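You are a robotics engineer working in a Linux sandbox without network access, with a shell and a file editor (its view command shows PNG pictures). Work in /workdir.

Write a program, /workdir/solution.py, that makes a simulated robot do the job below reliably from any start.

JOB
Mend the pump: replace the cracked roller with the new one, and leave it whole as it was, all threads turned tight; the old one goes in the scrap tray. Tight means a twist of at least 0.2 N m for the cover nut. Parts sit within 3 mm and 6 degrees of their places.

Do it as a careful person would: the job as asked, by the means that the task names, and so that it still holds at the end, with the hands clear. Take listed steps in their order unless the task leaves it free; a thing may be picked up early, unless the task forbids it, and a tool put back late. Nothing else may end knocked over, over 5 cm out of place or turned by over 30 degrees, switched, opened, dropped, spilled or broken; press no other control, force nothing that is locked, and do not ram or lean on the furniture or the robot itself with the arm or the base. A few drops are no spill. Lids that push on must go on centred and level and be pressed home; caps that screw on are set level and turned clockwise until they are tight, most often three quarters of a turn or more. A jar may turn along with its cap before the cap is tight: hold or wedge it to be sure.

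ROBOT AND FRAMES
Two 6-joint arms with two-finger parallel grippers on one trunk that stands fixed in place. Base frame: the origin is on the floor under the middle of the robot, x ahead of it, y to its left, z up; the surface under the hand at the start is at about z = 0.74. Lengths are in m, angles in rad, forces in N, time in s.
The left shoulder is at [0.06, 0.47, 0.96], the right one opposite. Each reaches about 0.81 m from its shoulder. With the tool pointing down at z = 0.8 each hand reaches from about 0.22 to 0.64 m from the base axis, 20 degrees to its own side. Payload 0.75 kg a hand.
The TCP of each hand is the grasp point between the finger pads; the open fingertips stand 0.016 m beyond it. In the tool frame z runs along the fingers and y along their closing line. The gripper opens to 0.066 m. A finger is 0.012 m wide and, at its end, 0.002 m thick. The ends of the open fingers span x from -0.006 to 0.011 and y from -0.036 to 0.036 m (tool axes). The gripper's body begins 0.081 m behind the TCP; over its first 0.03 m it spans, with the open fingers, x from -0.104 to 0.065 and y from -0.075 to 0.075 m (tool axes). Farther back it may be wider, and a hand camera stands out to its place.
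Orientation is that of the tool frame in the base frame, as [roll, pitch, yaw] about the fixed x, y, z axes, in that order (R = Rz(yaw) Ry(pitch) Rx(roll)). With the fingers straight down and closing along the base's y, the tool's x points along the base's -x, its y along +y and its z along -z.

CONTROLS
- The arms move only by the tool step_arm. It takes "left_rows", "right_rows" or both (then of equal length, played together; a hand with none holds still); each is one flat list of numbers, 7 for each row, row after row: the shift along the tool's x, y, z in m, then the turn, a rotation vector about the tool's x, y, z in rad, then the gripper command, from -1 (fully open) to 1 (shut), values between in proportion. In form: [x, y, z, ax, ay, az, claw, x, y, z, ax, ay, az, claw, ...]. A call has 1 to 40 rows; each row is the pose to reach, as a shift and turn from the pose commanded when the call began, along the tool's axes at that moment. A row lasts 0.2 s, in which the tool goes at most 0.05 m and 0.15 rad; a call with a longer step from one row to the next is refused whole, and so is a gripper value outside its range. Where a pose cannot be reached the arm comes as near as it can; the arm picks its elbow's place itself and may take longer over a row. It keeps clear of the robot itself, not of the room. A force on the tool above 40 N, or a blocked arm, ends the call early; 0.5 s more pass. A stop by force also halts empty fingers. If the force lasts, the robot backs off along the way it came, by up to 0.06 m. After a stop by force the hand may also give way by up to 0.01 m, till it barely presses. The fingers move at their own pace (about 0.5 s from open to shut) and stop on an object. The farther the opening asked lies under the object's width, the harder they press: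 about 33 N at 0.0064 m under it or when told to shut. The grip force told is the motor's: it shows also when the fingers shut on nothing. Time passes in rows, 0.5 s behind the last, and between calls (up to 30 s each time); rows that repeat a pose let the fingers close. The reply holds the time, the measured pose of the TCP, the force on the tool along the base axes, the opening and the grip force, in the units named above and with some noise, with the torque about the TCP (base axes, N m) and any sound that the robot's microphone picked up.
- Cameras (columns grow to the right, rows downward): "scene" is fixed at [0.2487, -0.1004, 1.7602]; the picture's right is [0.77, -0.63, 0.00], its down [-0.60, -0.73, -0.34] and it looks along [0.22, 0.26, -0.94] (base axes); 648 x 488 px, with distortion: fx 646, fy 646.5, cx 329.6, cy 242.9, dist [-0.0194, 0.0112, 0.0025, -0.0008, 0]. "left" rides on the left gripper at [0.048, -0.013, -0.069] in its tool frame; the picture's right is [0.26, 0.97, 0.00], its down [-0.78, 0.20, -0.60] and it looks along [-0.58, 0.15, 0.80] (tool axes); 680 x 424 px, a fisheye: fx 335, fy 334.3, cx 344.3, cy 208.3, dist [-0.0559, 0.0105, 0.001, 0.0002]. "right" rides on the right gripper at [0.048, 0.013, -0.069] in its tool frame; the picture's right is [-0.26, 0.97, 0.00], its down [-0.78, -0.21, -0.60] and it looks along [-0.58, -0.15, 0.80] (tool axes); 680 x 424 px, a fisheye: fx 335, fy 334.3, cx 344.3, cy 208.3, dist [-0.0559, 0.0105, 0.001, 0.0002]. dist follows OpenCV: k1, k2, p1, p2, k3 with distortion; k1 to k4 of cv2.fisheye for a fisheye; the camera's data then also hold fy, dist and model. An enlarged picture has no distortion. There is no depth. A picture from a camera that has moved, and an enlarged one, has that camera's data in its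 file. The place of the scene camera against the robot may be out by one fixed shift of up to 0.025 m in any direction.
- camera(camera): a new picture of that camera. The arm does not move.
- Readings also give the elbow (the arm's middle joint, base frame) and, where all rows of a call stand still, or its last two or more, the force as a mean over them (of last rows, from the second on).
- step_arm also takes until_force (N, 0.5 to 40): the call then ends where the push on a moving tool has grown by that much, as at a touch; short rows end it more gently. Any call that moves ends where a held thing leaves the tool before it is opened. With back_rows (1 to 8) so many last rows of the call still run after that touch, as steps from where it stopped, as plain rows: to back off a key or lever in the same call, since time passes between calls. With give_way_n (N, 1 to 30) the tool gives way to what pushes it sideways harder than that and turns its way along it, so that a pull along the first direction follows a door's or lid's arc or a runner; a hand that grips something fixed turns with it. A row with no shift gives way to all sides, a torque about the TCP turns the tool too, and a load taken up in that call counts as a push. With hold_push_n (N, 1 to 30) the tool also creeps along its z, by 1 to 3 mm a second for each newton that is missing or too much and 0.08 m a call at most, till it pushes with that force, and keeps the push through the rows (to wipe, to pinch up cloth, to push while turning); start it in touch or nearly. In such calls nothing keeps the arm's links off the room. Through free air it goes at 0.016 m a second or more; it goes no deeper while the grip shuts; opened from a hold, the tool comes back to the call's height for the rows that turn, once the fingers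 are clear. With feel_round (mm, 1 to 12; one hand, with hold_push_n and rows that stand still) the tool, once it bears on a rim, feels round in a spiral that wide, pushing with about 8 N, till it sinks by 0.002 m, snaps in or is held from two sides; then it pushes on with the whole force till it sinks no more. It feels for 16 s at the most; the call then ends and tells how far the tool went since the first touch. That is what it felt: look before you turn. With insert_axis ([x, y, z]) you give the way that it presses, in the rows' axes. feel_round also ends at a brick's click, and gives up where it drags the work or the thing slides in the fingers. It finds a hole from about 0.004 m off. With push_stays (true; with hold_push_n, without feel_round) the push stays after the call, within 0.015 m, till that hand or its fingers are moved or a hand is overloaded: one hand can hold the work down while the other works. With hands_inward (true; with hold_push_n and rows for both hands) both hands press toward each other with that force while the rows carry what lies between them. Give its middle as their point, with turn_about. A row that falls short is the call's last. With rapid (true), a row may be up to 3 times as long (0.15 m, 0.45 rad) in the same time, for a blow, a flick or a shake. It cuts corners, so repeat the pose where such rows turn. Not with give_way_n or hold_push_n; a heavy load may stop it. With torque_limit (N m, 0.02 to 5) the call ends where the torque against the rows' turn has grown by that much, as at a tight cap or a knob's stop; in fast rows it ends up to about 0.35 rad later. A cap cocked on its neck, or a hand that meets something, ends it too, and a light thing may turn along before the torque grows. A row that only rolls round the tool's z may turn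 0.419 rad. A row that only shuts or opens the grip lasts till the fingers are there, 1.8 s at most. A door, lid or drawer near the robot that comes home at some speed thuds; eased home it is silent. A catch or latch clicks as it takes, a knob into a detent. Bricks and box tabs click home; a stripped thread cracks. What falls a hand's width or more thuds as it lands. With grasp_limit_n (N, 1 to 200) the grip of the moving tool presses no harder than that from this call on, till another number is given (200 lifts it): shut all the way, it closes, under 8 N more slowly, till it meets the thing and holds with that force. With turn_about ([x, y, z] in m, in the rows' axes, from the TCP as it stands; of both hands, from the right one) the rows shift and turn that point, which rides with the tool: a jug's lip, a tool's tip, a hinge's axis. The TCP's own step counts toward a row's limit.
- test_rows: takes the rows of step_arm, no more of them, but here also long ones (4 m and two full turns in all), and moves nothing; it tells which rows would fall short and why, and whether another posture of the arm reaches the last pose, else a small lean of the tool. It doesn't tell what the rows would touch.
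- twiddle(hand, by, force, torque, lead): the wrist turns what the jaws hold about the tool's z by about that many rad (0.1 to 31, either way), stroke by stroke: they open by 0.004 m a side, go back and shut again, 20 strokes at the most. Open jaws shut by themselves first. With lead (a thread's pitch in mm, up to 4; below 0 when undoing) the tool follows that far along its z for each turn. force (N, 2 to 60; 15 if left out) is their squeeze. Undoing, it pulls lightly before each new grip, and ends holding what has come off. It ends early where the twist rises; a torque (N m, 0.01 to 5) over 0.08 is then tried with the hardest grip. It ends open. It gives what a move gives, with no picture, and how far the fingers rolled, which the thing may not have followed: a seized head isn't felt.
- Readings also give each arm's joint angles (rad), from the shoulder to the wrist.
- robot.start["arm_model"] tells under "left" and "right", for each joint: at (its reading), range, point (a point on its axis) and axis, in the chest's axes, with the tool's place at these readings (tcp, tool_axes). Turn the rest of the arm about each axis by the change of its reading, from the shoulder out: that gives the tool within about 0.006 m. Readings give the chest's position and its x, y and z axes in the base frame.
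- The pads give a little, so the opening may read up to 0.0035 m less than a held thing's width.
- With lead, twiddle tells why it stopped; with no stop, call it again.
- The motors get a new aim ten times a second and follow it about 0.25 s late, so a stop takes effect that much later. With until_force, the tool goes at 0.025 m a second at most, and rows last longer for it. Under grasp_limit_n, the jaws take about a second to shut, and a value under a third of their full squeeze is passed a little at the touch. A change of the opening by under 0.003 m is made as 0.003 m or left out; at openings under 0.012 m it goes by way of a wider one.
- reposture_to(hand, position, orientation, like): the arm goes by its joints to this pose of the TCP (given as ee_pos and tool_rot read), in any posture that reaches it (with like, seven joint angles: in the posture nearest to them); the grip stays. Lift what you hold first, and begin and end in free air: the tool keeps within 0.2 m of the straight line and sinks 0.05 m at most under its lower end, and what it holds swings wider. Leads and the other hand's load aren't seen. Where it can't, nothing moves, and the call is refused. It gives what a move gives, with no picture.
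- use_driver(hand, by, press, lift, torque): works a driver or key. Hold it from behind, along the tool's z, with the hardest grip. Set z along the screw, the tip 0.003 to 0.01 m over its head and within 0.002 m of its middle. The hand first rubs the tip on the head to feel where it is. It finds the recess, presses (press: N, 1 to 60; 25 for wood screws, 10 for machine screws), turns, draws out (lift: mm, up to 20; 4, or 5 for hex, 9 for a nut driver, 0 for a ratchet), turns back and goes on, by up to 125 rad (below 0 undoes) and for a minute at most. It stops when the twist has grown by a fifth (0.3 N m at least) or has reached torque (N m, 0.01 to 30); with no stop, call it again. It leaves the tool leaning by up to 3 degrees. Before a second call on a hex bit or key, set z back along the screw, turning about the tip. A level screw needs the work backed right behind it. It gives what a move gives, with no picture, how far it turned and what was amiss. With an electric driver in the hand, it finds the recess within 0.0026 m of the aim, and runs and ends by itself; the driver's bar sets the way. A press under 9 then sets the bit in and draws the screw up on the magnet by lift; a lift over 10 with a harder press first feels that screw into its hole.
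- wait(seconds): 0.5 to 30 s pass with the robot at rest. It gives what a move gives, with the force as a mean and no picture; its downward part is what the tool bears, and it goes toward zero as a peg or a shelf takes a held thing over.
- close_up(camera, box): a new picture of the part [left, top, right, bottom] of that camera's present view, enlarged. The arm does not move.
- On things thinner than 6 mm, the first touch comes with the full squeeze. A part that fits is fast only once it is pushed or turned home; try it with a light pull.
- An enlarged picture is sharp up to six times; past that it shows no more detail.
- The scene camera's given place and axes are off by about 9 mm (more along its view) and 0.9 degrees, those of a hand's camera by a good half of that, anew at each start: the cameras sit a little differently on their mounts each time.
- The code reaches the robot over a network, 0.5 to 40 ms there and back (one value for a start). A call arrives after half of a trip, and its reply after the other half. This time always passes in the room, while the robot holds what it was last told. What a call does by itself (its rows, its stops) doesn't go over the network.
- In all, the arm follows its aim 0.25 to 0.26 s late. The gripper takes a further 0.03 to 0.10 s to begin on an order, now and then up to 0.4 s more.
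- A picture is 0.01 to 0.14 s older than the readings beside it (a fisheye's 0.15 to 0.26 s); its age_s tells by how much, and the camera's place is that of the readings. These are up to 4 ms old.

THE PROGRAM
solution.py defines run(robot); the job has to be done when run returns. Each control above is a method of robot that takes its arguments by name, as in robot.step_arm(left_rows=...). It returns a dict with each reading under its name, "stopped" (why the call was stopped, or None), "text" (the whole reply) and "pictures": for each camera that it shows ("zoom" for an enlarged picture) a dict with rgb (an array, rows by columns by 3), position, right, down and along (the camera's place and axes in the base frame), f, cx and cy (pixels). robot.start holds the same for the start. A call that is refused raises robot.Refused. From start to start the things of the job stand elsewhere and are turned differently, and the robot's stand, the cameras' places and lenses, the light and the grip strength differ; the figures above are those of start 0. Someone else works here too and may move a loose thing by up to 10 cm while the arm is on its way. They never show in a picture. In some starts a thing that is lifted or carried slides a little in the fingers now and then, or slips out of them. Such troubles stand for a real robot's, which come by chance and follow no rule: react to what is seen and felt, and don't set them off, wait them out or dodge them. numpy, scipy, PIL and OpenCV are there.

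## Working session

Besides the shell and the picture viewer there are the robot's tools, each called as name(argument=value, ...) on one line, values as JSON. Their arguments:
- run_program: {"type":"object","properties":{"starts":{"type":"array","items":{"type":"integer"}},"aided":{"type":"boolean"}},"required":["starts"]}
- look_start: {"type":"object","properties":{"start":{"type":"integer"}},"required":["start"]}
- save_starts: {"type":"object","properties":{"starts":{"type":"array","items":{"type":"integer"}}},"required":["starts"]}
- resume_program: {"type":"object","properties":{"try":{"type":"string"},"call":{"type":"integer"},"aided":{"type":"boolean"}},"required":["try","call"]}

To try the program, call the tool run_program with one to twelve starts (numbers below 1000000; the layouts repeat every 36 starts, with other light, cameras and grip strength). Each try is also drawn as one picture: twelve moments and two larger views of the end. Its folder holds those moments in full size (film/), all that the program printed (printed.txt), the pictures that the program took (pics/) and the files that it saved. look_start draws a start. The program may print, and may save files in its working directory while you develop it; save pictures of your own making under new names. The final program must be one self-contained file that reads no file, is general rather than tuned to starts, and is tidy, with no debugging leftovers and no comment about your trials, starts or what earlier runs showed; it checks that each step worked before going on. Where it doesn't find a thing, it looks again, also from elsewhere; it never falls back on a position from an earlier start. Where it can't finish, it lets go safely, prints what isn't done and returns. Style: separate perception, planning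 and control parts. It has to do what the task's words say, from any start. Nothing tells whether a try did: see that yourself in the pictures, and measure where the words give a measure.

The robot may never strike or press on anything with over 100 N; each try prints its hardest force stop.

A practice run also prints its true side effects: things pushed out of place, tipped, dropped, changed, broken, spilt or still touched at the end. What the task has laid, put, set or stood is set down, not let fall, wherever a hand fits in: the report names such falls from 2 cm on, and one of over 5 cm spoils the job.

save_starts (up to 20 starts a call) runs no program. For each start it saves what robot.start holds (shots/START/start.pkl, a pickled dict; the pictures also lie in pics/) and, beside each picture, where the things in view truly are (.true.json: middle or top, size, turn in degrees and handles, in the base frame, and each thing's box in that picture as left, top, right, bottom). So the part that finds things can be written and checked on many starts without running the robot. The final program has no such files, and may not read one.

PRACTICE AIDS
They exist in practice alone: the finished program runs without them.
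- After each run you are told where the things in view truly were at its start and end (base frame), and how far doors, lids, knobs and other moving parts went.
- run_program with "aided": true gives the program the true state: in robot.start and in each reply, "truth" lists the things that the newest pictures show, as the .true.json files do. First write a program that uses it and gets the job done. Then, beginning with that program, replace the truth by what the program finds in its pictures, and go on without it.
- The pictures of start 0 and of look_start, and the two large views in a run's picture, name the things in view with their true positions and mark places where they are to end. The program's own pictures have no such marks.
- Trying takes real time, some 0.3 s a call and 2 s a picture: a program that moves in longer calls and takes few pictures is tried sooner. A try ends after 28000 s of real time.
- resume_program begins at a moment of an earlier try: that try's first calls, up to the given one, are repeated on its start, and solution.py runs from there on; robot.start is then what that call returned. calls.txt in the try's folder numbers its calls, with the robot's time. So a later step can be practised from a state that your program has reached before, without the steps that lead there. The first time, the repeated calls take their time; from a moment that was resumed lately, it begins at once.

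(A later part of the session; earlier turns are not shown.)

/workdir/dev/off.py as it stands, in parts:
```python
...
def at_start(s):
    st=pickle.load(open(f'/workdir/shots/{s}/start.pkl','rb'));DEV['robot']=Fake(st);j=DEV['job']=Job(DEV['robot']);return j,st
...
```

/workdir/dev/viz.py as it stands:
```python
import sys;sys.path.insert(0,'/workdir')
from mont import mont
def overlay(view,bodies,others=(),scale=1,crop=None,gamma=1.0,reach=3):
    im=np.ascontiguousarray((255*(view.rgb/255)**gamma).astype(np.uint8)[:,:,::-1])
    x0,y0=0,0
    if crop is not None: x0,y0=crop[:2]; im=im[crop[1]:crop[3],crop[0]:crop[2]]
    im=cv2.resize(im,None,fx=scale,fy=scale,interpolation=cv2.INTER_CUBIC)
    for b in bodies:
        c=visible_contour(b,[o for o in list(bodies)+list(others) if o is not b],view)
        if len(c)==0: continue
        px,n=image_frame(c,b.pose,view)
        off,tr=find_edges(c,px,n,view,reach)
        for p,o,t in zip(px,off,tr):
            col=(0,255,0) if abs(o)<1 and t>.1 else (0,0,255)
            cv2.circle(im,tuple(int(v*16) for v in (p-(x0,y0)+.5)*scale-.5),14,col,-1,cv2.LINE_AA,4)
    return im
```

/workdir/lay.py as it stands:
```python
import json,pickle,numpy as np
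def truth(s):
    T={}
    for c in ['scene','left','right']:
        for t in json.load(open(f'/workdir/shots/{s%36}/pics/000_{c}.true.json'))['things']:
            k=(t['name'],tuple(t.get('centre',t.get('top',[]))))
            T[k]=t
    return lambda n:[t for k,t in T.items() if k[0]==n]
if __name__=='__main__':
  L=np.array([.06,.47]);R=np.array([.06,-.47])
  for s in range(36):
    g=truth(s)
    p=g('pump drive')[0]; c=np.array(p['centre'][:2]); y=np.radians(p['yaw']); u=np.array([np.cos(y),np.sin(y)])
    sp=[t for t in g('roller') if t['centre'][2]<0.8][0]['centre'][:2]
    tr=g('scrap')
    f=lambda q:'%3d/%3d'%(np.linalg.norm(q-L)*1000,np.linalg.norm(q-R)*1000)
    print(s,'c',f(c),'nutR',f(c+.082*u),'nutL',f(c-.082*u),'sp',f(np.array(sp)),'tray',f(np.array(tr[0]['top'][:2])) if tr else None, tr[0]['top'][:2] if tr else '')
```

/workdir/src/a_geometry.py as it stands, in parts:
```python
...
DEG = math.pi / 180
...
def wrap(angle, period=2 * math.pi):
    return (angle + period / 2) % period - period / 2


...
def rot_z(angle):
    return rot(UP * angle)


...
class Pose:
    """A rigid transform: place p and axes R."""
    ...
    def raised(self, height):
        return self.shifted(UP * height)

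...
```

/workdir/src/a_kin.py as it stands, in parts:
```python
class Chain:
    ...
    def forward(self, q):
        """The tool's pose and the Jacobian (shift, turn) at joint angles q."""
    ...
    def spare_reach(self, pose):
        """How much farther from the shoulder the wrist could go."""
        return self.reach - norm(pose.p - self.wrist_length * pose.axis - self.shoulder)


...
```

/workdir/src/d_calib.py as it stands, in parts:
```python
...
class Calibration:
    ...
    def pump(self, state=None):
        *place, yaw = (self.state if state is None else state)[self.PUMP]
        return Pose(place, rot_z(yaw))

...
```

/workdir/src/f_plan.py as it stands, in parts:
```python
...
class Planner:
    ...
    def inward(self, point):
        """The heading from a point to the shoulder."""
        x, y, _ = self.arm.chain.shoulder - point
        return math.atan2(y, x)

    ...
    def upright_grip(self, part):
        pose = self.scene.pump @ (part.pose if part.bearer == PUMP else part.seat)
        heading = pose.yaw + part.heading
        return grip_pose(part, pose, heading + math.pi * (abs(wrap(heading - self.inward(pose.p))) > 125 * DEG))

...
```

```bash
cd /workdir && cat src/i_job.py dev/wrap.py sm.sh
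```

```text
# ============================================================================ the job

ATTEMPTS = 5


class Job:
    """The steps of the repair. Each goes by the state of the scene, so it can be tried again."""

    def __init__(self, robot):
        start = robot.start
        chest = Pose(start["chest position"], np.array(start["chest axes"]).T)
        calibration = Calibration({side: Chain(start["arm_model"][side], chest) for side in ("left", "right")})
        self.scene = Scene(robot, calibration)
        self.left, self.right = (Hand(Arm(robot, side, calibration), self.scene) for side in ("left", "right"))
        self.hand, self.pump_place = self.left, None

    def steps(self):
        scene = self.scene
        return [("find the pump, the new roller and the scrap tray", self.survey),
                ("bring the pump within reach", self.draw_pump_near),
                *((f"take off the {part.name}", partial(self.remove, part))
                  for part in (*scene.nuts[::-1], scene.cover, scene.cap, scene.plate)),
                ("put the cracked roller in the scrap tray", self.scrap),
                *((f"fit the {part.name}", partial(self.install, part))
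                  for part in (scene.spare, scene.plate, scene.cap, scene.cover)),
                *((f"screw on the {nut.name}", partial(self.screw_on, nut)) for nut in scene.nuts)]

    def use(self, hand):
        """Work with this hand from now on; the other one gets out of the way."""
        if hand is not self.hand:
            self.hand.rest()
            self.hand = hand
        return hand

    def survey(self):
        self.right.rest()
        self.left.calibrate()
        self.left.search(self.scene.spare, self.scene.tray, views=3)
        self.pump_place = self.scene.pump.p

    def draw_pump_near(self):
        for _ in range(2):
            shift = self.left.plan.slide_needed((self.scene.pump.p - self.pump_place) * (1, 1, 0))
            if norm(shift) > 5 * MM:
                self.left.slide_pump(shift)

    def remove(self, part):
        hand = self.use(self.left)
        if part.bearer == PUMP:
            if part.kind is NUT:
                hand.unscrew(part)
            hand.take_from_pump(part)
        if part.bearer is hand.arm:
            hand.park(part)
        if part.bearer is None:
            hand.search(part)

    def find_cracked_roller(self):
        hand, scene = self.use(self.left), self.scene
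        for heading in (270, 180, 225):
            hand.close_in(lambda: scene.pump @ Pose(spot(0, 0, 185).p, upright(heading * DEG)), hand.look_at_pump)
            if scene.see_rollers():
                return
        raise Mishap("no roller looks cracked")

    def scrap(self):
        scene, roller = self.scene, self.scene.cracked
        if not roller.seat:
            self.find_cracked_roller()
        if scene.tray.bearer is None:
            self.hand.search(scene.tray)
        if roller.bearer == PUMP:
            self.use(self.left).take_from_pump(roller)
        elif roller.bearer is not self.hand.arm:
            if roller.bearer is None:
                self.hand.search(roller)
            self.pick_with_nearer_hand(roller)
        if self.hand is self.left and not self.left.plan.scrap_pose(roller):
            self.left.park(roller, self.right.plan)
            self.pick_with_nearer_hand(roller)
        self.deliver(roller)

    def pick_with_nearer_hand(self, roller):
        hand = self.use(self.right if self.right.plan.grasp(roller, roller.pose) else self.left)
        if hand.arm.side not in self.scene.calibration.mounts:
            hand.calibrate()
            hand.search(roller, views=2)
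        hand.take_from_bench(roller)

    def deliver(self, roller):
        hand, tray = self.hand, self.scene.tray

        def goal():
            tool = hand.plan.scrap_pose(roller)
            if not tool:
                raise Mishap("the scrap tray is out of reach")
            return tool

        hand.travel(hand.plan.within_reach(goal().raised(90 * MM)))
        hand.look_at(tray)
        hand.set_down(roller, goal())
        roller.bearer = self.scene.tray

    def install(self, part):
        hand = self.use(self.left)
        if part.bearer == PUMP:
            hand.take_from_pump(part)
        elif part.bearer is not hand.arm and not hand.take_from_bench(part):
            hand.park(part)
            hand.take_from_bench(part)
        hand.put_in_pump(part, push=(12 if part.kind is CAP else 6) * MM)
        hand.check_home(part)

    def screw_on(self, nut):
        hand = self.use(self.left)
        if nut.bearer == PUMP:
            hand.over_seat(nut)
        else:
            if nut.bearer is not hand.arm:
                hand.take_from_bench(nut)
            hand.put_in_pump(nut, above_seat=THREAD)
        hand.run_down(nut)
        hand.tighten(nut)
        hand.check_home(nut)

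    def recover(self):
        """Get clear after a mishap and see afresh how things stand."""
        hand, scene = self.hand, self.scene
        held = scene.held_by(hand.arm)
        if held:
            hand.arm.set_grip(SHUT, 2)
            if hand.arm.opening < held.kind.width * MM / 2:
                held.bearer = held = None
        if not held:
            hand.arm.let_go(max(hand.arm.opening, 36 * MM))
        hand.search()
        if held:
            hand.park(held)

    def attempt(self, step):
        """Try a step some times; gives the reason why it failed, or None."""
        reason = None
        for _ in range(ATTEMPTS):
            try:
                if reason:
                    self.recover()
                return step()
            except (Mishap, self.scene.robot.Refused) as mishap:
                reason = str(mishap)
        return reason

    def run(self):
        steps = self.steps()
        for number, (name, step) in enumerate(steps):
            reason = self.attempt(step)
            if reason:
                print(f"Could not {name}: {reason}. Not done: {'; '.join(name for name, _ in steps[number:])}.")
                self.attempt(self.recover)
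                break
        else:
            print("The pump is mended and closed, and the cracked roller is in the scrap tray.")
        self.attempt(self.hand.rest)


def run(robot):
    Job(robot).run()
import pickle,time,traceback,io,os
np.set_printoptions(precision=1,suppress=True,linewidth=200)
LOGF=None;DEV=dict(job=None,n=0,truth=None,depth=0,sends=[])
def log(*a):
    global LOGF
    LOGF=LOGF or open('log.txt','w')
    print(' '*DEV['depth']+' '.join(map(str,a)),file=LOGF,flush=True)
KINDS={k:v for k,v in list(globals().items()) if isinstance(v,Kind)}
CLASSES={k:v for k,v in list(globals().items()) if isinstance(v,type) and v.__module__==Pose.__module__}
class Pk(pickle.Pickler):
    def persistent_id(s,o):
        if o is DEV.get('robot'): return 'robot'
        if isinstance(o,View): return 'none'
        if isinstance(o,dict) and 'text' in o and 'time_s' in o: return 'reply'
        if isinstance(o,Kind): return [k for k,v in KINDS.items() if v is o][0]
        if isinstance(o,type) and CLASSES.get(o.__name__) is o: return o.__name__
class Un(pickle.Unpickler):
    def persistent_load(s,k): return {'robot':DEV.get('robot'),'none':None,'reply':{'time_s':0}}.get(k) if k in('robot','none','reply') else globals()[k]
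def _red(s,o):
    if CLASSES.get(type(o).__name__) is type(o) and not isinstance(o,(Kind,View)):
        import copyreg
        return copyreg._reconstructor,(type(o),object,None),o.__dict__
    return NotImplemented
Pk.reducer_override=_red
def dumps(o):
    b=io.BytesIO();Pk(b).dump(o);return b.getvalue()
def loads(b): return Un(io.BytesIO(b)).load()
def nm(a):
    if isinstance(a,Part): return a.name
    if isinstance(a,Pose): return str(a.p*1000)
    if isinstance(a,np.ndarray): return str(a*1000)
    if isinstance(a,float): return '%.4f'%a
    if isinstance(a,(int,str,bool,np.bool_)) or a is None: return str(a)
    return '.'
def now(): return max(h.arm.reply['time_s'] for h in (DEV['job'].left,DEV['job'].right))
def true_pump():
    p=[a for a in DEV['truth'] or [] if a['name']=='pump drive']
    if p: DEV['tp']=Pose(p[0]['centre'][:2]+[.75],rot_z(p[0]['yaw']*DEG))
    return DEV.get('tp')
def truth_of(part):
    sc=DEV['job'].scene
    if not DEV['truth'] or not true_pump() or part.bearer is None or not sc.pump or isinstance(part.bearer,Part): return ''
    n={'cover':'pump cover','new roller':'roller'}.get(part.name,'cover nut' if part.kind is NUT else part.name)
    c=[a for a in DEV['truth'] if a['name']==n and 'centre' in a]
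    if not c: return ''
    e=sc.pump.inverse()@sc.pose_of(part);T=DEV['tp'].inverse()
    a=min(c,key=lambda a:norm(T(a['centre'])-e.p));p=T(a['centre'])-UP*a['size'][2]/2
    return 'TRUE %s y%d t%d | est %s y%d t%.1f'%((p*1000).round(0),wrap(a['yaw']*DEG-DEV['tp'].yaw)/DEG,a['tilt'],e.p*1000,e.yaw/DEG,angle_between(e.axis,UP)/DEG)
def traced(cls,names,result=False):
    for n in names.split():
        def make(f,n):
            def g(s,*a,**k):
                if not result: log('>',n,*map(nm,a),'t=%.0f'%now())
                DEV['depth']+=1;t=time.process_time()
                try: r=f(s,*a,**k)
                finally: DEV['depth']-=1
                if result: log('=',n,*map(nm,a),'->',nm(r),*(['cpu %.1f'%(time.process_time()-t)] if time.process_time()-t>2 else []),*([truth_of(a[0])] if a and isinstance(a[0],Part) else []))
                return r
            return g
        setattr(cls,n,make(getattr(cls,n),n))
_fit=fit_body
def fit_body(body,*a,**k):
    f=_fit(body,*a,**k);DEV.setdefault('fits',[]).append(f);return f
def fitinfo(f,change=True): return '%.2f/%d'%(f.share,f.count)+(' d%s %s'%(f.change[:3]*1000,f.change[3:]/DEG) if change else '')
_fp=Scene.fit_part
def _fit_part(s,*a):
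    DEV['fits']=[];r=_fp(s,*a);log('. fit',a[0].name,fitinfo(max(DEV['fits'],key=lambda f:f.count)));return r
Scene.fit_part=_fit_part
_look=Scene.look
def _l(s,arm,aside=None):
    DEV['n']+=1;DEV['fits']=[];before=dumps((DEV['job'],aside,arm))
    rob=s.robot;got={}
    class Tap:
        def camera(_,camera): got.update(rob.camera(camera=camera));DEV['truth']=got.get('truth',DEV['truth']);return got
    s.robot=Tap()
    try: r=_look(s,arm,aside)
    finally: s.robot=rob
    if DEV['n']==1: log(list(got))
    pic=dict(got['pictures'][arm.side]);pic['rgb']=cv2.imencode('.png',np.asarray(pic['rgb'],np.uint8))[1]
    if DEV.get('record',True): pickle.dump(dict(job=before,reply={**arm.reply,'truth':DEV['truth'],'pictures':{arm.side:pic}}),open('look%03d.pkl'%DEV['n'],'wb'))
    log('# look',DEV['n'],r,len(DEV['fits']),*[fitinfo(max(DEV['fits'],key=lambda f:f.count))] if DEV['fits'] else []);return r
Scene.look=_l
_send=Arm.send
def _s(s,aims,*a,**k):
    try: return _send(s,aims,*a,**k)
    finally:
        r=s.reply;DEV['sends'].append((s.side,r['time_s'],s.aim,s.q,s.force,s.torque,s.sag,s.ways,s.opening));DEV['truth']=r.get('truth',DEV['truth'])
        if r['stopped'] or r.get('heard') or 'out of reach' in r['text']: log('! t=%.1f'%r['time_s'],r['stopped'],r.get('heard'),'out of reach' in r['text'],'w %.1f'%(s.opening*1000),'F',s.force)
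Arm.send=_s
_settle=Arm.settle
def _st(s,T,*a,**k):
    t=s.reply['time_s']
    try: return _settle(s,T,*a,**k)
    finally:
        d=difference(s.pose,T)
        if norm(d[:2])>k.get('within',.6*MM) or DEV.get('all'): log('~ settle %.0fs'%(s.reply['time_s']-t),d[:3]*1000,d[3:]/DEG)
Arm.settle=_st
_move=Arm.move
def _mv(s,T,step=.03,rest=2,free=True):
    _move(s,T,step,rest,free)
    if step<=.003: log('v off',(s.pose.p-T.p)*1000,'z %.1f'%((s.pose.p[2]-DEV['job'].scene.pump.p[2])*1000),'F',s.force,'w %.1f'%(s.opening*1000))
Arm.move=_mv
_sk=Arm.sink
def _sink(s,d):
    a=s.pose;_sk(s,d);log('v sink %.1f'%(d*1000),(s.pose.p-a.p)*1000,'z %.1f'%((s.pose.p[2]-DEV['job'].scene.pump.p[2])*1000),'F',s.force)
Arm.sink=_sink
_dr=Arm.drag
def _drag(s,d):
    a=s.pose;n=len(DEV['sends']);_dr(s,d);log('v drag',d*1000,(s.pose.p-a.p)*1000,'steps',len(DEV['sends'])-n,'F',[int(norm(x[4])) for x in DEV['sends'][n:]],'tilt %.1f'%(angle_between(s.pose.axis,a.axis)/DEG))
Arm.drag=_drag
_tw=Hand.twist_after
def _twist(s,t):
    r=_tw(s,t);DEV.setdefault('tw',[]).append(r);return r
Hand.twist_after=_twist
_wr=Hand.wring
def _wring(s,idle):
    DEV['tw']=[];r=_wr(s,idle);log('twists idle %.3f'%idle,' '.join('%d'%(100*(t-idle)) for t in DEV['tw']));return r
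Hand.wring=_wring
traced(Hand,'search take_from_pump take_from_bench set_down park put_in_pump unscrew run_down tighten slide_pump draw_off')
traced(Hand,'wring nut_height offset_from_seat hold lower',True)
traced(Scene,'see_on_bench see_in_hand see_rollers',True)
traced(Planner,'parking slide_needed scrap_pose',True)
_sm=Scene.see_mount
def _m(s,arm,e):
    r=_sm(s,arm,e);log('mount %.2f'%r[0]);return r
Scene.see_mount=_m
_steps=Job.steps
def _stp(s):
    def mk(i,name,f):
        def g():
            open('step%02d.pkl'%i,'wb').write(dumps(s)) if not os.path.exists('step%02d.pkl'%i) else 0
            log('STEP',i,name,'t=%.1f'%now())
            try: return f()
            except Exception as e: log('MISHAP',repr(e),'t=%.0f'%now());raise
        return name,g
    return [mk(i,*x) for i,x in enumerate(_steps(s))][DEV.get('first',0):DEV.get('last',99)]
Job.steps=_stp
def run(robot):
    DEV['robot']=robot;DEV['truth']=robot.start.get('truth')
    try:
        if DEV.get('resume'):
            job=loads(open('/workdir/runs/%s/step%02d.pkl'%(DEV['resume'],DEV['first']),'rb').read())
            for h in (job.left,job.right): h.arm.read(robot.start)
        else: job=Job(robot)
        DEV['job']=job;job.run();log('END t=%.0f'%now())
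    except Exception: log(traceback.format_exc());print('CRASH')
    pickle.dump(DEV['sends'],open('sends.pkl','wb'))
#!/bin/bash
# compact summary of a run call: sm.sh NNN
for d in /workdir/runs/$1_start*; do echo "== $(basename $d) $(tail -1 $d/log.txt | cut -c1-80)"; awk '/^STEP/{s=$2} /MISHAP|Traceback|Error|lower.*False|see_in_hand.*False|! t=/&&!/torque grew| pop | snap /{sub(/^ +/,"");sub(/; the commanded pose is now the measured one/,"");print "  ["s"] L"NR" "substr($0,1,150)} /= wring/{w=w" "$4} END{print "  wring"w}' $d/log.txt; done
```

View /workdir/m.png

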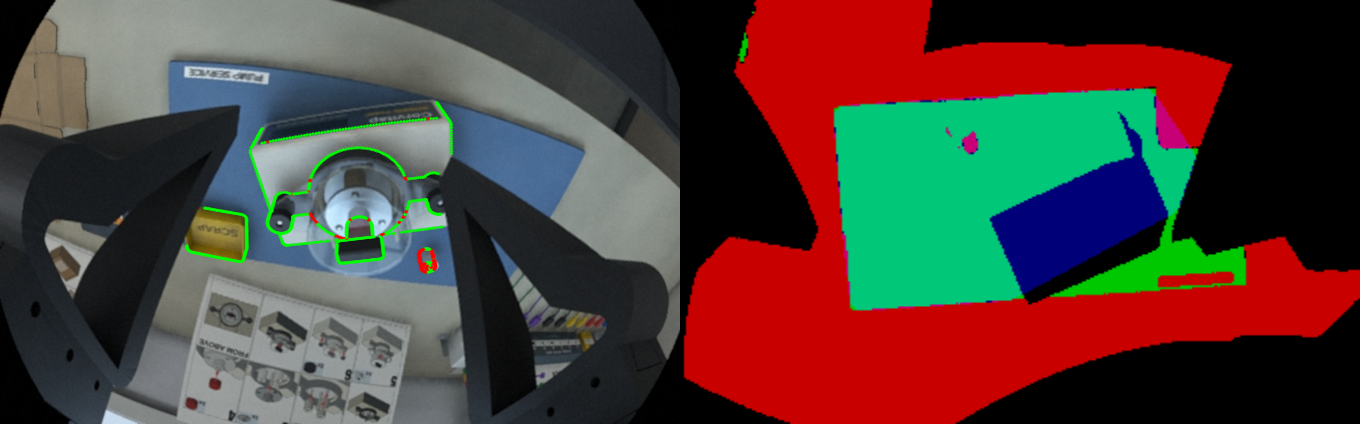

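```bash
cd /workdir && cat dev/t28.py dev/off.py dev/t24.py; sed -i 's/w=w" "$4/w=w" "$5/' sm.sh; for d in runs/026_start*; do echo $d $(grep '= wring' $d/log.txt | awk '{printf "%s ", $5}'); done
```

```text
import off
from off import *
off.LOGF=open('/dev/null','w')
j,sc=replay('026_start80',3);sc.see_on_bench(sc.tray)
P=j.left.plan;rim=sc.pump(DRIVE.solids[0].skin()*(MM,MM,0))
print(sc.tray.pose.p,sc.tray.pose.yaw/DEG,sc.pump.p,at_cells(sc.board(),rim).mean(),clearance(rim,sc.loose_bodies((BENCH,))).min(),j.left.arm.chain.spare_reach(P.upright_grip(sc.nuts[1]))*1000)
b=np.dstack([sc.board()*120,(sc.floor>0)*200,(sc.floor<0)*200]).astype(np.uint8)[::-1,::-1]
mont([show(sc),cv2.resize(np.ascontiguousarray(b),(680,424))],2,680)
import glob,pickle,sys,os
for _f in sorted(glob.glob('/workdir/src/*.py'))+['/workdir/dev/viz.py','/workdir/dev/wrap.py']:
    exec(compile(open(_f).read(),_f,'exec'))
from lay import truth
LOGF=sys.stdout;DEV['record']=False
class Fake:
    Refused=KeyError
    def __init__(s,reply): s.start=s.reply=reply
    def camera(s,camera): return s.reply
def at_start(s):
    st=pickle.load(open(f'/workdir/shots/{s}/start.pkl','rb'));DEV['robot']=Fake(st);j=DEV['job']=Job(DEV['robot']);return j,st
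def replay(run,n,look=True):
    d=pickle.load(open(glob.glob('/workdir/runs/%s*/look%03d.pkl'%(run,n))[0],'rb'));r=d['reply']
    for p in r['pictures'].values(): p['rgb']=cv2.imdecode(p['rgb'],-1)
    DEV['robot']=Fake(r);j,aside,arm=loads(d['job']);DEV['job']=j
    if look: j.scene.look(arm,aside)
    return j,j.scene
def show(sc,scale=1,crop=None):
    H=sc.hiders();return overlay(sc.view,H[1:],H[:1],scale,crop)
from off import *
for s in range(36):
    j,st=at_start(s);T=truth(s);p=T('pump drive')[0] if isinstance(T('pump drive'),list) else T('pump drive')
    sc=j.scene;sc.pump=Pose(p['centre'][:2]+[.75],rot_z(p['yaw']*DEG))
    out=[]
    for h in (j.left,j.right):
        g=h.plan.seat_grip(sc.nuts[1]).raised(.006)
        lean=next((l for l in range(60) if h.arm.chain.spare_reach(h.plan.leaning_out(g,l*DEG))>.012),99)
        out.append('%s spare %4.0f lean %2d delta %4.0f'%(h.arm.side,h.arm.chain.spare_reach(g)*1000,lean,wrap(sc.pump.yaw+math.pi-h.plan.inward(g.p))/DEG))
    c=j.left.arm.chain.spare_reach(j.left.plan.seat_grip(sc.cover).raised(.025))
    if 'lean  0' not in out[0]: print(s,*out,'cover %.0f'%(c*1000))
runs/026_start100 0.3332 0.3346
runs/026_start101 0.3212 0.3592
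runs/026_start107 0.3219 0.3254
runs/026_start78 0.3321 0.3604
runs/026_start80
runs/026_start83 0.3352 0.3306
runs/026_start84 0.3373 0.3217
runs/026_start90 0.3350 0.3363
runs/026_start91 0.3373 0.3208
runs/026_start96 0.3336 0.3250
runs/026_start98 0.3386 0.3285
runs/026_start99 0.3321 0.3143
```

```bash
cd /workdir && cat > dev/t24.py <<'EOF'
import off
from off import *
off.LOGF=open('/dev/null','w')
for s in range(36):
    j,st=at_start(s);T=truth(s);p=T('pump drive')[0] if isinstance(T('pump drive'),list) else T('pump drive')
    sc=j.scene;sc.pump=Pose(p['centre'][:2]+[.75],rot_z(p['yaw']*DEG))
    out=[]
    for h in (j.left,j.right):
        sp=[h.arm.chain.spare_reach(h.plan.upright_grip(x).raised(dz))*1000 for x,dz in ((sc.nuts[1],0),(sc.nuts[1],.04),(sc.nuts[0],0),(sc.cover,0),(sc.cover,.03))]
        g=h.plan.upright_grip(sc.nuts[1])
        out.append('%s far %4.0f/%4.0f near %4.0f cover %4.0f/%4.0f delta %4.0f |'%(h.arm.side,*sp,wrap(sc.pump.yaw+math.pi-h.plan.inward(g.p))/DEG))
    print('%2d'%s,(sc.pump.p[:2]*1000).round(),'%4.0f'%p['yaw'],*out)
EOF
cd dev && python3 t24.py
```

```text
 0 [398. 117.]  -95 left far   48/  39 near  153 cover   89/  79 delta  -42 | right far   -8/ -17 near -155 cover  -92/-100 delta -152 |
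 1 [405. 220.]  -95 left far  119/ 109 near  200 cover  148/ 136 delta  -51 | right far  -99/-107 near -250 cover -184/-191 delta -156 |
 2 [445. 219.] -100 left far   96/  85 near  157 cover  117/ 105 delta  -58 | right far -115/-123 near -268 cover -201/-208 delta -159 |
 3 [412. 244.]  -85 left far  120/ 109 near  216 cover  155/ 143 delta  -44 | right far -130/-137 near -269 cover -208/-215 delta -145 |
 4 [370. 197.]  -99 left far  130/ 119 near  214 cover  160/ 148 delta  -49 | right far  -61/ -69 near -216 cover -149/-156 delta -162 |
 5 [370. 146.]  -83 left far   77/  67 near  204 cover  127/ 116 delta  -31 | right far  -27/ -35 near -161 cover -104/-111 delta -142 |
 6 [350. 122.]  -95 left far   79/  69 near  191 cover  123/ 111 delta  -38 | right far   12/   3 near -139 cover  -74/ -82 delta -156 |
 7 [435. 162.]  -69 left far   37/  27 near  175 cover   92/  82 delta  -25 | right far  -90/ -98 near -190 cover -148/-155 delta -123 |
 8 [423.  76.]  -64 left far  -19/ -28 near  134 cover   44/  35 delta  -14 | right far  -22/ -31 near -104 cover  -71/ -79 delta -114 |
 9 [391. 104.] -101 left far   48/  38 near  143 cover   85/  74 delta  -46 | right far   10/   1 near -143 cover  -77/ -85 delta -158 |
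10 [431. 164.]  -86 left far   53/  44 near  163 cover   96/  86 delta  -40 | right far  -72/ -80 near -205 cover -148/-155 delta -142 |
11 [486. 133.] -101 left far   10/   1 near   83 cover   37/  28 delta  -56 | right far  -68/ -76 near -215 cover -151/-158 delta -153 |
12 [384.  51.]  -74 left far  -11/ -20 near  138 cover   50/  40 delta  -19 | right far   33/  24 near  -75 cover  -30/ -39 delta -126 |
13 [421. 344.] -102 left far  190/ 177 near  209 cover  188/ 175 delta  -71 | right far -212/-219 near -372 cover -300/-306 delta -167 |
14 [394. 111.]  -56 left far   23/  14 near  181 cover   88/  77 delta   -8 | right far  -42/ -50 near -113 cover  -85/ -93 delta -109 |
15 [402.  78.]  -95 left far   15/   6 near  125 cover   59/  49 delta  -40 | right far   21/  12 near -123 cover  -62/ -70 delta -149 |
16 [433. 153.]  -86 left far   44/  35 near  155 cover   88/  78 delta  -40 | right far  -64/ -72 near -197 cover -139/-147 delta -141 |
17 [433. 292.]  -89 left far  136/ 125 near  206 cover  160/ 148 delta  -54 | right far -179/-185 near -323 cover -259/-265 delta -150 |
18 [432. 118.]  -87 left far   21/  12 near  136 cover   67/  57 delta  -38 | right far  -35/ -43 near -166 cover -110/-117 delta -140 |
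19 [364. 185.]  -85 left far  112/ 101 near  229 cover  157/ 145 delta  -35 | right far  -56/ -64 near -196 cover -135/-143 delta -147 |
20 [398. 103.]  -99 left far   41/  32 near  140 cover   80/  69 delta  -45 | right far    5/  -4 near -145 cover  -81/ -89 delta -156 |
21 [467. 194.] -103 left far   67/  57 near  124 cover   86/  76 delta  -61 | right far -105/-112 near -258 cover -191/-198 delta -159 |
22 [327. 134.]  -91 left far   98/  88 near  220 cover  145/ 134 delta  -33 | right far    9/   1 near -139 cover  -76/ -84 delta -154 |
23 [426. 200.] -101 left far   98/  87 near  165 cover  121/ 110 delta  -56 | right far  -89/ -96 near -243 cover -176/-183 delta -160 |
24 [414. 143.]  -93 left far   56/  47 near  157 cover   96/  85 delta  -44 | right far  -40/ -48 near -184 cover -122/-129 delta -150 |
25 [362. 180.]  -86 left far  110/ 100 near  227 cover  155/ 143 delta  -36 | right far  -50/ -58 near -192 cover -130/-138 delta -148 |
26 [358. 180.]  -98 left far  124/ 113 near  216 cover  157/ 145 delta  -46 | right far  -41/ -49 near -196 cover -129/-136 delta -161 |
27 [382.  79.]  -60 left far    8/  -1 near  165 cover   72/  62 delta   -8 | right far   -5/ -13 near  -84 cover  -52/ -61 delta -113 |
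28 [503. 145.]  -46 left far  -35/ -43 near  123 cover   31/  21 delta   -8 | right far -150/-157 near -179 cover -170/-177 delta  -94 |
29 [411.  33.] -114 left far   -7/ -16 near   66 cover   21/  12 delta  -56 | right far   61/  52 near  -97 cover  -30/ -39 delta -167 |
30 [511. 286.]  -76 left far   55/  45 near  148 cover   91/  80 delta  -47 | right far -226/-232 near -341 cover -290/-296 delta -131 |
31 [402.  34.] -127 left far   14/   6 near   55 cover   27/  17 delta  -67 | right far   67/  57 near  -94 cover  -26/ -34 delta  177 |
32 [461. 220.]  -90 left far   73/  63 near  157 cover  104/  94 delta  -50 | right far -131/-138 near -271 cover -210/-216 delta -147 |
33 [384. 177.]  -91 left far   99/  88 near  202 cover  138/ 126 delta  -42 | right far  -54/ -62 near -200 cover -137/-144 delta -151 |
34 [359. 118.]  -76 left far   58/  48 near  200 cover  115/ 104 delta  -22 | right far   -5/ -13 near -126 cover  -75/ -83 delta -134 |
35 [429.  73.]  -69 left far  -23/ -31 near  126 cover   39/  29 delta  -19 | right far  -18/ -26 near -110 cover  -72/ -80 delta -118 |
```

```bash
cd /workdir && cat dev/t22.py; ./sm.sh 026 | grep -E '==|get to its' 
```

```text
import pickle,numpy as np,sys
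S=pickle.load(open('/workdir/runs/%s/sends.pkl'%sys.argv[1],'rb'))
f=lambda v:' '.join('%5.1f'%x for x in v)
for a,b in zip(sys.argv[2::2],sys.argv[3::2]):
  for p,s in zip(S,S[1:]):
    if float(a)<s[1]<float(b): print('%.1f dq %s | lead %s | way %s | Fz %.0f'%(s[1],f((s[3]-p[3])[[0,1,2,4]]*1000),f((s[2]-s[3])[[0,1,2,4]]*1000),''.join('-0+'[int(w)+1] for w in s[7][[0,1,2,4]]),s[4][2]))
  print()
== 026_start100 END t=1476
  [11] L367 MISHAP Mishap('the hand does not get to its place') t=935
== 026_start101 END t=1515
  [13] L447 MISHAP Mishap('the hand does not get to its place') t=1328
== 026_start107 END t=1357
  [13] L441 MISHAP Mishap('the hand does not get to its place') t=1251
== 026_start78 END t=1280
== 026_start80 END t=631
  [2] L27 MISHAP Mishap('the hand does not get to its place') t=61
  [2] L39 MISHAP Mishap('the hand does not get to its place') t=104
== 026_start83 END t=1214
  [13] L392 MISHAP Mishap('the hand does not get to its place') t=1024
== 026_start84 END t=1412
  [13] L468 MISHAP Mishap('the hand does not get to its place') t=1289
  [13] L480 MISHAP Mishap('the hand does not get to its place') t=1346
== 026_start90 END t=1451
  [13] L430 MISHAP Mishap('the hand does not get to its place') t=1145
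  [13] L482 MISHAP Mishap('the hand does not get to its place') t=1287
== 026_start91 END t=1144
== 026_start96 END t=1307
== 026_start98 END t=1190
== 026_start99 END t=1264
```

```bash
cd /workdir && cat > dev/t29.py <<'EOF'
import off
from off import *
off.LOGF=open('/dev/null','w')
run=sys.argv[1];t0,t1=map(float,sys.argv[2:4])
S=pickle.load(open('/workdir/runs/%s/sends.pkl'%run,'rb'))
j,st=at_start(int(run.split('start')[1])%36);C=j.left.arm.chain
f=lambda v:' '.join('%6.1f'%x for x in v)
for p,s in zip(S,S[1:]):
    if t0<s[1]<t1:
        A,Q=C.forward(s[2])[0],C.forward(s[3])[0]
        print('%.1f spare aim %5.1f q %5.1f elbow %.3f | lead %s | way %s | sag %s| z %.0f'%(s[1],C.spare_reach(A)*1000,C.spare_reach(Q)*1000,s[3][2],f((s[2]-s[3])*1000),''.join('-0+'[int(w)+1] for w in s[7]),f(s[6][[1,2,4]]*1000),Q.p[2]*1000-750))
print(C.range)
EOF
cd dev && python3 t29.py 026_start83 1005 1025; sed -n 384,393p ../runs/026_start83/log.txt | cut -c1-200
```

```text
1006.2 spare aim  17.1 q  14.1 elbow 0.628 | lead    0.0  -40.0   44.6    6.9  -22.2  -13.1 | way 000000 | sag  -32.9   34.9  -20.2| z 124
1007.1 spare aim  16.9 q  13.7 elbow 0.623 | lead    1.3  -47.1   46.9    6.4  -21.6  -11.6 | way 0-+0++ | sag  -32.9   34.9  -20.2| z 128
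1008.1 spare aim  17.2 q  13.6 elbow 0.620 | lead    0.7  -48.4   53.3    7.3  -27.9  -13.3 | way 0-+0++ | sag  -34.6   42.9  -22.3| z 128
1018.0 spare aim  16.9 q  13.4 elbow 0.617 | lead    0.2  -34.8   52.3    5.8  -29.9  -11.7 | way 000000 | sag  -35.9   49.3  -28.6| z 130
1019.1 spare aim  17.2 q  13.9 elbow 0.625 | lead   -2.3  -20.4   48.9    7.1  -23.0  -13.8 | way -++0-+ | sag  -35.9   49.3  -28.6| z 127
1020.1 spare aim  17.4 q  15.1 elbow 0.643 | lead   -1.2  -17.9   33.8    7.3  -18.6  -14.8 | way -++0-+ | sag  -32.9   44.9  -22.3| z 123
1021.0 spare aim  16.4 q  13.8 elbow 0.624 | lead    3.4  -44.1   39.2    6.8  -23.7  -17.3 | way +--0-- | sag  -30.4   29.8  -17.9| z 128
1021.9 spare aim  17.3 q  14.0 elbow 0.627 | lead    4.6  -18.8   48.8    4.9  -22.3  -17.5 | way +++0-- | sag  -31.6   43.2  -23.0| z 127
1022.8 spare aim  17.6 q  14.0 elbow 0.628 | lead    5.4  -18.9   51.4    4.3  -21.3  -18.2 | way +++0-- | sag  -31.3   44.8  -21.6| z 126
1023.8 spare aim  17.8 q  14.9 elbow 0.641 | lead    5.8  -21.1   40.9    6.7  -19.3  -16.5 | way +++0-- | sag  -31.4   47.4  -20.6| z 121
[[-3.1  3.1]
 [-1.8  1.2]
 [ 0.   3.1]
 [-3.1  3.1]
 [-1.8  2.2]
 [-3.1  3.1]]
   . fit right cover nut 0.95/71 d[0.  0.2 0.1] [-0. -0. -0.]
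  = offset_from_seat right cover nut -> [-0.2 -0.   6.1] TRUE [ 82.  -0. 106.] y169 t0 | est [ 82.   0. 106.] y0 t0.0
 = nut_height right cover nut -> 0.0060 TRUE [ 82.  -0. 106.] y169 t0 | est [ 82.   0. 106.] y0 t0.0
   # look 78 True 1 0.75/146 d[-0.   0.1 -0.4] [ 0.  -0.1  0. ]
   . fit right cover nut 0.90/61 d[-0.1  0.2 -0.8] [ 0.  -0.1 -0. ]
  = offset_from_seat right cover nut -> [-0.2 -0.1  5.2] TRUE [ 82.  -0. 105.] y67 t0 | est [ 82.  -0. 106.] y0 t0.0
 = nut_height right cover nut -> 0.0052 TRUE [ 82.  -0. 105.] y67 t0 | est [ 82.   -0.  105.2] y0 t0.0
 ~ settle 6s [-0.7  1.9 -4.3] [ 0.5  0.4 -0.1]
MISHAP Mishap('the hand does not get to its place') t=1024
> search t=1025
```

```bash
cd /workdir/dev && python3 t29.py 026_start83 925 1000 | cut -c1-150 | head -70
```

```text
926.0 spare aim  88.0 q  88.0 elbow 1.288 | lead   -1.1  -11.2    0.2    0.9    0.4  -20.2 | way 000+0+ | sag  -13.1    3.2   -3.0| z 123
926.9 spare aim  88.0 q  88.1 elbow 1.288 | lead    2.4  -10.0   -1.1   -1.2    1.8  -20.6 | way +00+0- | sag  -11.2    0.2    0.4| z 123
927.8 spare aim  87.2 q  88.1 elbow 1.288 | lead    3.0    3.3   -5.4   -0.6    3.1  -23.8 | way ++-++- | sag  -10.0   -1.1    1.8| z 123
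929.0 spare aim  87.2 q  87.9 elbow 1.287 | lead    2.9    3.0   -4.4   -0.6    2.4  -23.8 | way 000000 | sag   -9.2   -1.4    2.4| z 123
930.1 spare aim  87.2 q  87.8 elbow 1.286 | lead    2.9    2.5   -3.6   -0.6    2.0  -23.9 | way 000000 | sag   -9.2   -1.4    2.4| z 123
931.2 spare aim  87.2 q  87.7 elbow 1.286 | lead    2.7    2.4   -3.1   -0.6    1.6  -24.0 | way 000000 | sag   -9.2   -1.4    2.4| z 123
932.4 spare aim  87.2 q  87.6 elbow 1.285 | lead    2.6    2.1   -2.1   -0.6    1.0  -24.0 | way 000000 | sag   -9.2   -1.4    2.4| z 123
933.5 spare aim  87.2 q  87.5 elbow 1.284 | lead    2.3    1.7   -1.5   -0.6    0.7  -24.4 | way 000000 | sag   -9.2   -1.4    2.4| z 123
934.6 spare aim  87.2 q  87.4 elbow 1.284 | lead    2.1    1.5   -1.1   -0.6    0.5  -24.5 | way 000000 | sag   -9.2   -1.4    2.4| z 123
935.7 spare aim  87.9 q  87.4 elbow 1.283 | lead   -0.6  -10.5    3.2   -2.2   -3.1  -24.1 | way 000000 | sag   -9.2   -1.4    2.4| z 124
936.9 spare aim  87.9 q  87.3 elbow 1.283 | lead   -0.5  -10.7    3.4   -2.3   -2.9  -45.1 | way 000000 | sag   -9.2   -1.4    2.4| z 124
938.0 spare aim  87.9 q  87.3 elbow 1.283 | lead   -0.9  -10.6    3.3   -1.4   -3.2  -49.0 | way 000000 | sag   -9.2   -1.4    2.4| z 124
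939.1 spare aim  87.9 q  87.3 elbow 1.283 | lead   -1.3  -10.7    3.4   -0.4   -3.4  -49.8 | way 000000 | sag   -9.2   -1.4    2.4| z 124
940.3 spare aim  87.9 q  87.3 elbow 1.283 | lead   -0.5  -10.9    3.8   -2.4   -3.8  -49.6 | way 000000 | sag   -9.2   -1.4    2.4| z 124
941.4 spare aim  87.8 q  87.3 elbow 1.283 | lead   -1.1  -10.9    3.8   -0.5   -3.4  -55.9 | way 000000 | sag   -9.2   -1.4    2.4| z 124
942.5 spare aim  87.8 q  87.4 elbow 1.284 | lead   -0.7  -10.2    2.7   -1.8   -2.4  -55.4 | way 000000 | sag   -9.2   -1.4    2.4| z 124
943.6 spare aim  87.8 q  87.6 elbow 1.285 | lead   -1.4   -9.8    1.7    0.0   -1.3  -58.8 | way 000000 | sag   -9.2   -1.4    2.4| z 124
944.8 spare aim  87.8 q  87.6 elbow 1.285 | lead   -0.2   -9.7    1.8   -3.5   -1.6  -52.7 | way 000000 | sag   -9.2   -1.4    2.4| z 124
945.9 spare aim  87.8 q  87.7 elbow 1.286 | lead   -0.8   -9.3    0.9   -1.5   -0.8  -64.0 | way 000000 | sag   -9.2   -1.4    2.4| z 124
947.0 spare aim  87.8 q  87.9 elbow 1.287 | lead   -0.6   -8.5   -0.4   -2.0    0.8  -67.9 | way 000000 | sag   -9.2   -1.4    2.4| z 124
948.1 spare aim  87.8 q  88.0 elbow 1.287 | lead   -0.9   -8.3   -0.8   -0.9    1.3  -64.8 | way 000000 | sag   -9.2   -1.4    2.4| z 124
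949.7 spare aim  87.8 q  87.9 elbow 1.287 | lead    0.6   -9.1   -0.9    0.4    0.7  -21.9 | way 000000 | sag   -9.2   -1.4    2.4| z 124
951.4 spare aim  82.3 q  84.8 elbow 1.267 | lead    0.6  -14.5  -16.3   -0.4    9.2  -23.5 | way 0--0+0 | sag   -9.2   -1.4    2.4| z 144
952.5 spare aim  82.3 q  83.9 elbow 1.261 | lead    0.9  -13.2  -10.8    4.4    4.0  -26.1 | way 0--0+0 | sag   -2.0  -12.3    8.5| z 147
953.9 spare aim  60.5 q  62.6 elbow 1.114 | lead   -0.0  -13.7  -16.3    0.2    7.0  -16.9 | way 0--0+- | sag   -2.0  -12.3    8.5| z 213
957.5 spare aim 169.0 q 167.8 elbow 1.721 | lead   -2.1  -13.3    5.9    2.0   -0.7  -20.8 | way +-++-+ | sag   -2.0  -12.3    8.5| z 218
960.4 spare aim 215.6 q 213.2 elbow 1.927 | lead   -7.9    9.3   10.4    4.6   -7.0  -31.6 | way -+++-+ | sag   -2.0  -12.3    8.5| z 65
962.8 spare aim 222.6 q 220.5 elbow 1.959 | lead   -6.3   10.3    9.0    5.6   -4.9  -36.8 | way -+++-- | sag   -3.2    6.4   -6.3| z 42
964.1 spare aim 223.4 q 221.3 elbow 1.962 | lead   -2.4    8.7    9.2    0.7   -3.1  -31.4 | way ++++-- | sag   -2.2    5.0   -4.2| z 21
965.5 spare aim 223.9 q 222.0 elbow 1.965 | lead   -7.3  -15.0    7.8   -4.1   -2.8  -23.3 | way --+-+- | sag   -3.8    5.2   -2.4| z 22
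966.5 spare aim 221.7 q 221.4 elbow 1.963 | lead   -9.9  -13.9    1.3    1.7   -3.5  -28.5 | way ----++ | sag   -2.5    3.8   -3.5| z 23
967.4 spare aim 223.8 q 221.6 elbow 1.963 | lead   -9.7    7.1    9.5    0.7   -1.4  -26.6 | way -++-++ | sag   -1.4    5.3   -4.2| z 21
968.7 spare aim 223.8 q 222.2 elbow 1.966 | lead   -9.5    7.6    7.0   -0.2    1.2  -28.8 | way -++-++ | sag   -5.4    5.5   -2.1| z 20
970.5 spare aim 221.0 q 222.0 elbow 1.965 | lead   -8.1  -12.8   -4.2    2.5    2.7  -31.2 | way ----++ | sag   -5.4    5.5   -2.1| z 46
972.4 spare aim 170.3 q 173.3 elbow 1.747 | lead  -10.9  -10.6  -14.2    0.3   12.9  -26.9 | way ----++ | sag   -0.3   -0.2    2.0| z 215
976.4 spare aim  13.9 q  11.6 elbow 0.589 | lead    3.0  -15.3   37.3    8.3  -19.4  -17.5 | way ++--+- | sag   -0.3   -0.2    2.0| z 214
977.7 spare aim  14.9 q  12.2 elbow 0.599 | lead    2.4  -43.7   41.9    9.4  -20.3  -16.3 | way +-++-+ | sag   -0.3   -0.2    2.0| z 210
980.0 spare aim  17.2 q  14.2 elbow 0.631 | lead    4.8  -18.3   43.1    8.0  -26.2  -12.1 | way ++-+-+ | sag  -31.2   37.9  -19.6| z 147
981.4 spare aim  16.8 q  14.2 elbow 0.630 | lead    4.5  -12.4   38.4    8.0  -21.8  -20.4 | way ++---+ | sag  -30.8   47.1  -25.5| z 138
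982.3 spare aim  17.4 q  13.8 elbow 0.625 | lead    4.7  -21.6   52.5    7.1  -26.4  -22.3 | way +++--- | sag  -24.9   42.4  -21.1| z 133
983.2 spare aim  16.8 q  14.2 elbow 0.630 | lead    3.8  -49.9   38.8    8.7  -20.7  -19.9 | way +---+- | sag  -34.1   48.5  -25.7| z 132
984.1 spare aim  16.6 q  13.7 elbow 0.623 | lead    3.0  -50.5   43.3    9.3  -24.4  -16.2 | way +---++ | sag  -37.4   42.8  -21.4| z 137
985.6 spare aim  16.6 q  13.2 elbow 0.615 | lead    4.5  -22.9   51.5    5.4  -28.2  -14.7 | way ++--++ | sag  -38.0   47.3  -25.1| z 132
987.0 spare aim  16.1 q  13.4 elbow 0.618 | lead    3.4  -19.8   40.2    9.4  -19.5  -16.2 | way ++--++ | sag  -38.0   47.3  -25.1| z 128
988.1 spare aim  17.0 q  14.3 elbow 0.632 | lead    3.7  -14.7   39.3    8.0  -17.6  -15.3 | way +++--+ | sag  -38.0   47.3  -25.1| z 125
989.6 spare aim  17.6 q  14.1 elbow 0.629 | lead    1.4  -39.5   51.0   10.1  -27.2  -16.9 | way 000000 | sag  -38.0   47.3  -25.1| z 126
992.0 spare aim  17.9 q  14.8 elbow 0.639 | lead    1.4  -46.6   44.1    7.0  -23.9  -13.5 | way 0-+0-+ | sag  -38.0   47.3  -25.1| z 127
992.9 spare aim  17.1 q  14.6 elbow 0.636 | lead    0.8  -18.3   36.3    7.0  -17.6  -17.7 | way 0+---+ | sag  -34.1   40.1  -23.2| z 129
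993.9 spare aim  18.0 q  15.1 elbow 0.643 | lead    1.3  -20.6   41.6    4.3  -19.3  -21.2 | way 0++-+- | sag  -30.8   40.3  -16.9| z 125
994.9 spare aim  17.1 q  13.4 elbow 0.617 | lead    1.0  -25.0   55.4    5.6  -31.3  -23.1 | way 0+--+- | sag  -33.1   37.6  -20.0| z 130
995.8 spare aim  17.4 q  14.7 elbow 0.638 | lead    1.2  -20.4   38.9    5.3  -19.5  -15.9 | way 0++-+- | sag  -37.5   50.0  -32.0| z 125
[[-3.1  3.1]
 [-1.8  1.2]
 [ 0.   3.1]
 [-3.1  3.1]
 [-1.8  2.2]
 [-3.1  3.1]]
```

```bash
cd /workdir/dev && cat > t30.py <<'EOF'
import off
from off import *
off.LOGF=open('/dev/null','w')
for run in sys.argv[1:]:
    S=pickle.load(open('/workdir/runs/%s/sends.pkl'%run,'rb'))
    j,st=at_start(int(run.split('start')[1])%36);C=j.left.arm.chain
    rows=[(s[1],C.spare_reach(C.forward(s[2])[0])*1000,C.spare_reach(C.forward(s[3])[0])*1000,(s[2]-s[3])[2]*1000,s[3][2]) for s in S if s[0]=='left']
    R=np.array(rows);print(run,'min aim spare %.1f q %.1f elbow %.3f'%(R[:,1].min(),R[:,2].min(),R[:,4].min()))
    out=[]
    for t in range(0,int(R[-1,0]),60):
        m=(R[:,0]>=t)&(R[:,0]<t+60)
        if m.any(): out.append('%d:[%.0f] %.1f'%(t,R[m,1].min(),np.median(R[m,1]-R[m,2])))
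    print('  ',' | '.join(out))
EOF
python3 t30.py 026_start83 026_start84 026_start90 026_start100 026_start107 026_start101 026_start99
```

```text
026_start83 min aim spare 10.4 q 9.4 elbow 0.550
   0:[13] 0.8 | 60:[15] 1.3 | 120:[14] 1.2 | 180:[10] 1.3 | 240:[60] 0.4 | 300:[86] 0.7 | 360:[26] 0.4 | 420:[15] 0.8 | 480:[39] 0.6 | 540:[13] 0.9 | 600:[37] 0.8 | 660:[14] 0.2 | 720:[14] 0.6 | 780:[84] -0.2 | 840:[85] 0.6 | 900:[60] 0.0 | 960:[14] 2.7 | 1020:[15] 3.0 | 1080:[16] 2.9 | 1140:[14] 2.5 | 1200:[14] 0.1
026_start84 min aim spare 11.3 q 9.6 elbow 0.551
   0:[14] 1.3 | 60:[16] 1.3 | 120:[15] 1.4 | 180:[15] 1.9 | 240:[11] 1.2 | 300:[161] 1.1 | 360:[130] 0.6 | 420:[39] 0.7 | 480:[55] 0.8 | 540:[14] 1.5 | 600:[16] 1.2 | 660:[14] 1.5 | 720:[22] 1.7 | 780:[22] 1.8 | 840:[38] 1.1 | 900:[102] 0.7 | 960:[161] 0.7 | 1020:[155] -0.1 | 1080:[13] 0.3 | 1140:[15] 1.7 | 1200:[15] 1.7 | 1260:[14] 1.3 | 1320:[13] 0.9 | 1380:[13] -0.8
026_start90 min aim spare 11.8 q 9.3 elbow 0.544
   0:[12] 0.7 | 60:[20] 1.8 | 120:[21] 1.5 | 180:[15] 1.6 | 240:[50] 0.8 | 300:[135] 1.0 | 360:[106] 0.7 | 420:[34] 0.7 | 480:[60] 0.8 | 540:[26] 0.9 | 600:[69] -2.2 | 660:[14] 0.8 | 720:[24] 1.3 | 780:[63] 1.0 | 840:[33] 0.5 | 900:[105] 0.7 | 960:[134] 0.3 | 1020:[135] 0.3 | 1080:[13] 0.1 | 1140:[12] 2.3 | 1200:[23] 3.8 | 1260:[15] 4.2 | 1320:[22] 4.0 | 1380:[20] 0.1 | 1440:[14] -0.3
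026_start100 min aim spare 12.4 q 11.7 elbow 0.589
   0:[13] 2.2 | 60:[15] 1.6 | 120:[15] 1.4 | 180:[12] 1.4 | 240:[70] 0.7 | 300:[168] 0.1 | 360:[167] 0.3 | 420:[61] 0.0 | 480:[15] 1.0 | 540:[47] -0.1 | 600:[71] -0.3 | 660:[14] 1.1 | 720:[211] -1.3 | 780:[51] 0.7 | 840:[48] 0.8 | 900:[14] 1.4 | 960:[64] 1.1 | 1020:[162] 0.7 | 1080:[168] 0.6 | 1140:[168] 0.6 | 1200:[13] 0.6 | 1260:[16] 1.3 | 1320:[14] 1.2 | 1380:[15] 1.2 | 1440:[13] -0.1
026_start107 min aim spare 9.6 q 9.2 elbow 0.544
   0:[29] 1.7 | 60:[13] 1.0 | 120:[15] 1.3 | 180:[15] 1.7 | 240:[10] 1.4 | 300:[165] -0.2 | 360:[165] 0.1 | 420:[62] 0.3 | 480:[34] 0.2 | 540:[70] -0.5 | 600:[52] 0.4 | 660:[13] -0.1 | 720:[72] 0.8 | 780:[62] -0.2 | 840:[35] 0.1 | 900:[160] 0.4 | 960:[165] -0.1 | 1020:[135] -0.6 | 1080:[12] 0.0 | 1140:[13] -0.3 | 1200:[13] -0.7 | 1260:[12] -0.4 | 1320:[14] -0.5
026_start101 min aim spare 9.3 q 8.1 elbow 0.524
   0:[31] 1.5 | 60:[15] 0.7 | 120:[14] 0.3 | 180:[15] 0.7 | 240:[9] 0.4 | 300:[10] 0.0 | 360:[76] -0.2 | 420:[77] -0.1 | 480:[49] 0.1 | 540:[14] 0.3 | 600:[23] 0.2 | 660:[42] -0.6 | 720:[39] -0.2 | 780:[23] 0.0 | 840:[24] 0.5 | 900:[13] 0.2 | 960:[49] -0.2 | 1020:[76] 0.0 | 1080:[77] 0.2 | 1140:[52] 0.8 | 1200:[15] 3.5 | 1260:[14] 3.6 | 1320:[14] 3.6 | 1380:[16] 3.2 | 1440:[14] 0.6 | 1500:[13] -0.2
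026_start99 min aim spare 10.8 q 9.0 elbow 0.541
   0:[15] 1.1 | 60:[14] 1.2 | 120:[15] 1.8 | 180:[11] 1.9 | 240:[139] 1.5 | 300:[170] 1.8 | 360:[64] 1.2 | 420:[32] 1.7 | 480:[74] 1.6 | 540:[50] 1.2 | 600:[83] 1.2 | 660:[73] 1.3 | 720:[60] 1.6 | 780:[32] 1.7 | 840:[169] 1.4 | 900:[170] 1.4 | 960:[170] 0.2 | 1020:[14] 0.1 | 1080:[15] 0.8 | 1140:[15] 0.9 | 1200:[12] -0.7 | 1260:[208] -7.4
```

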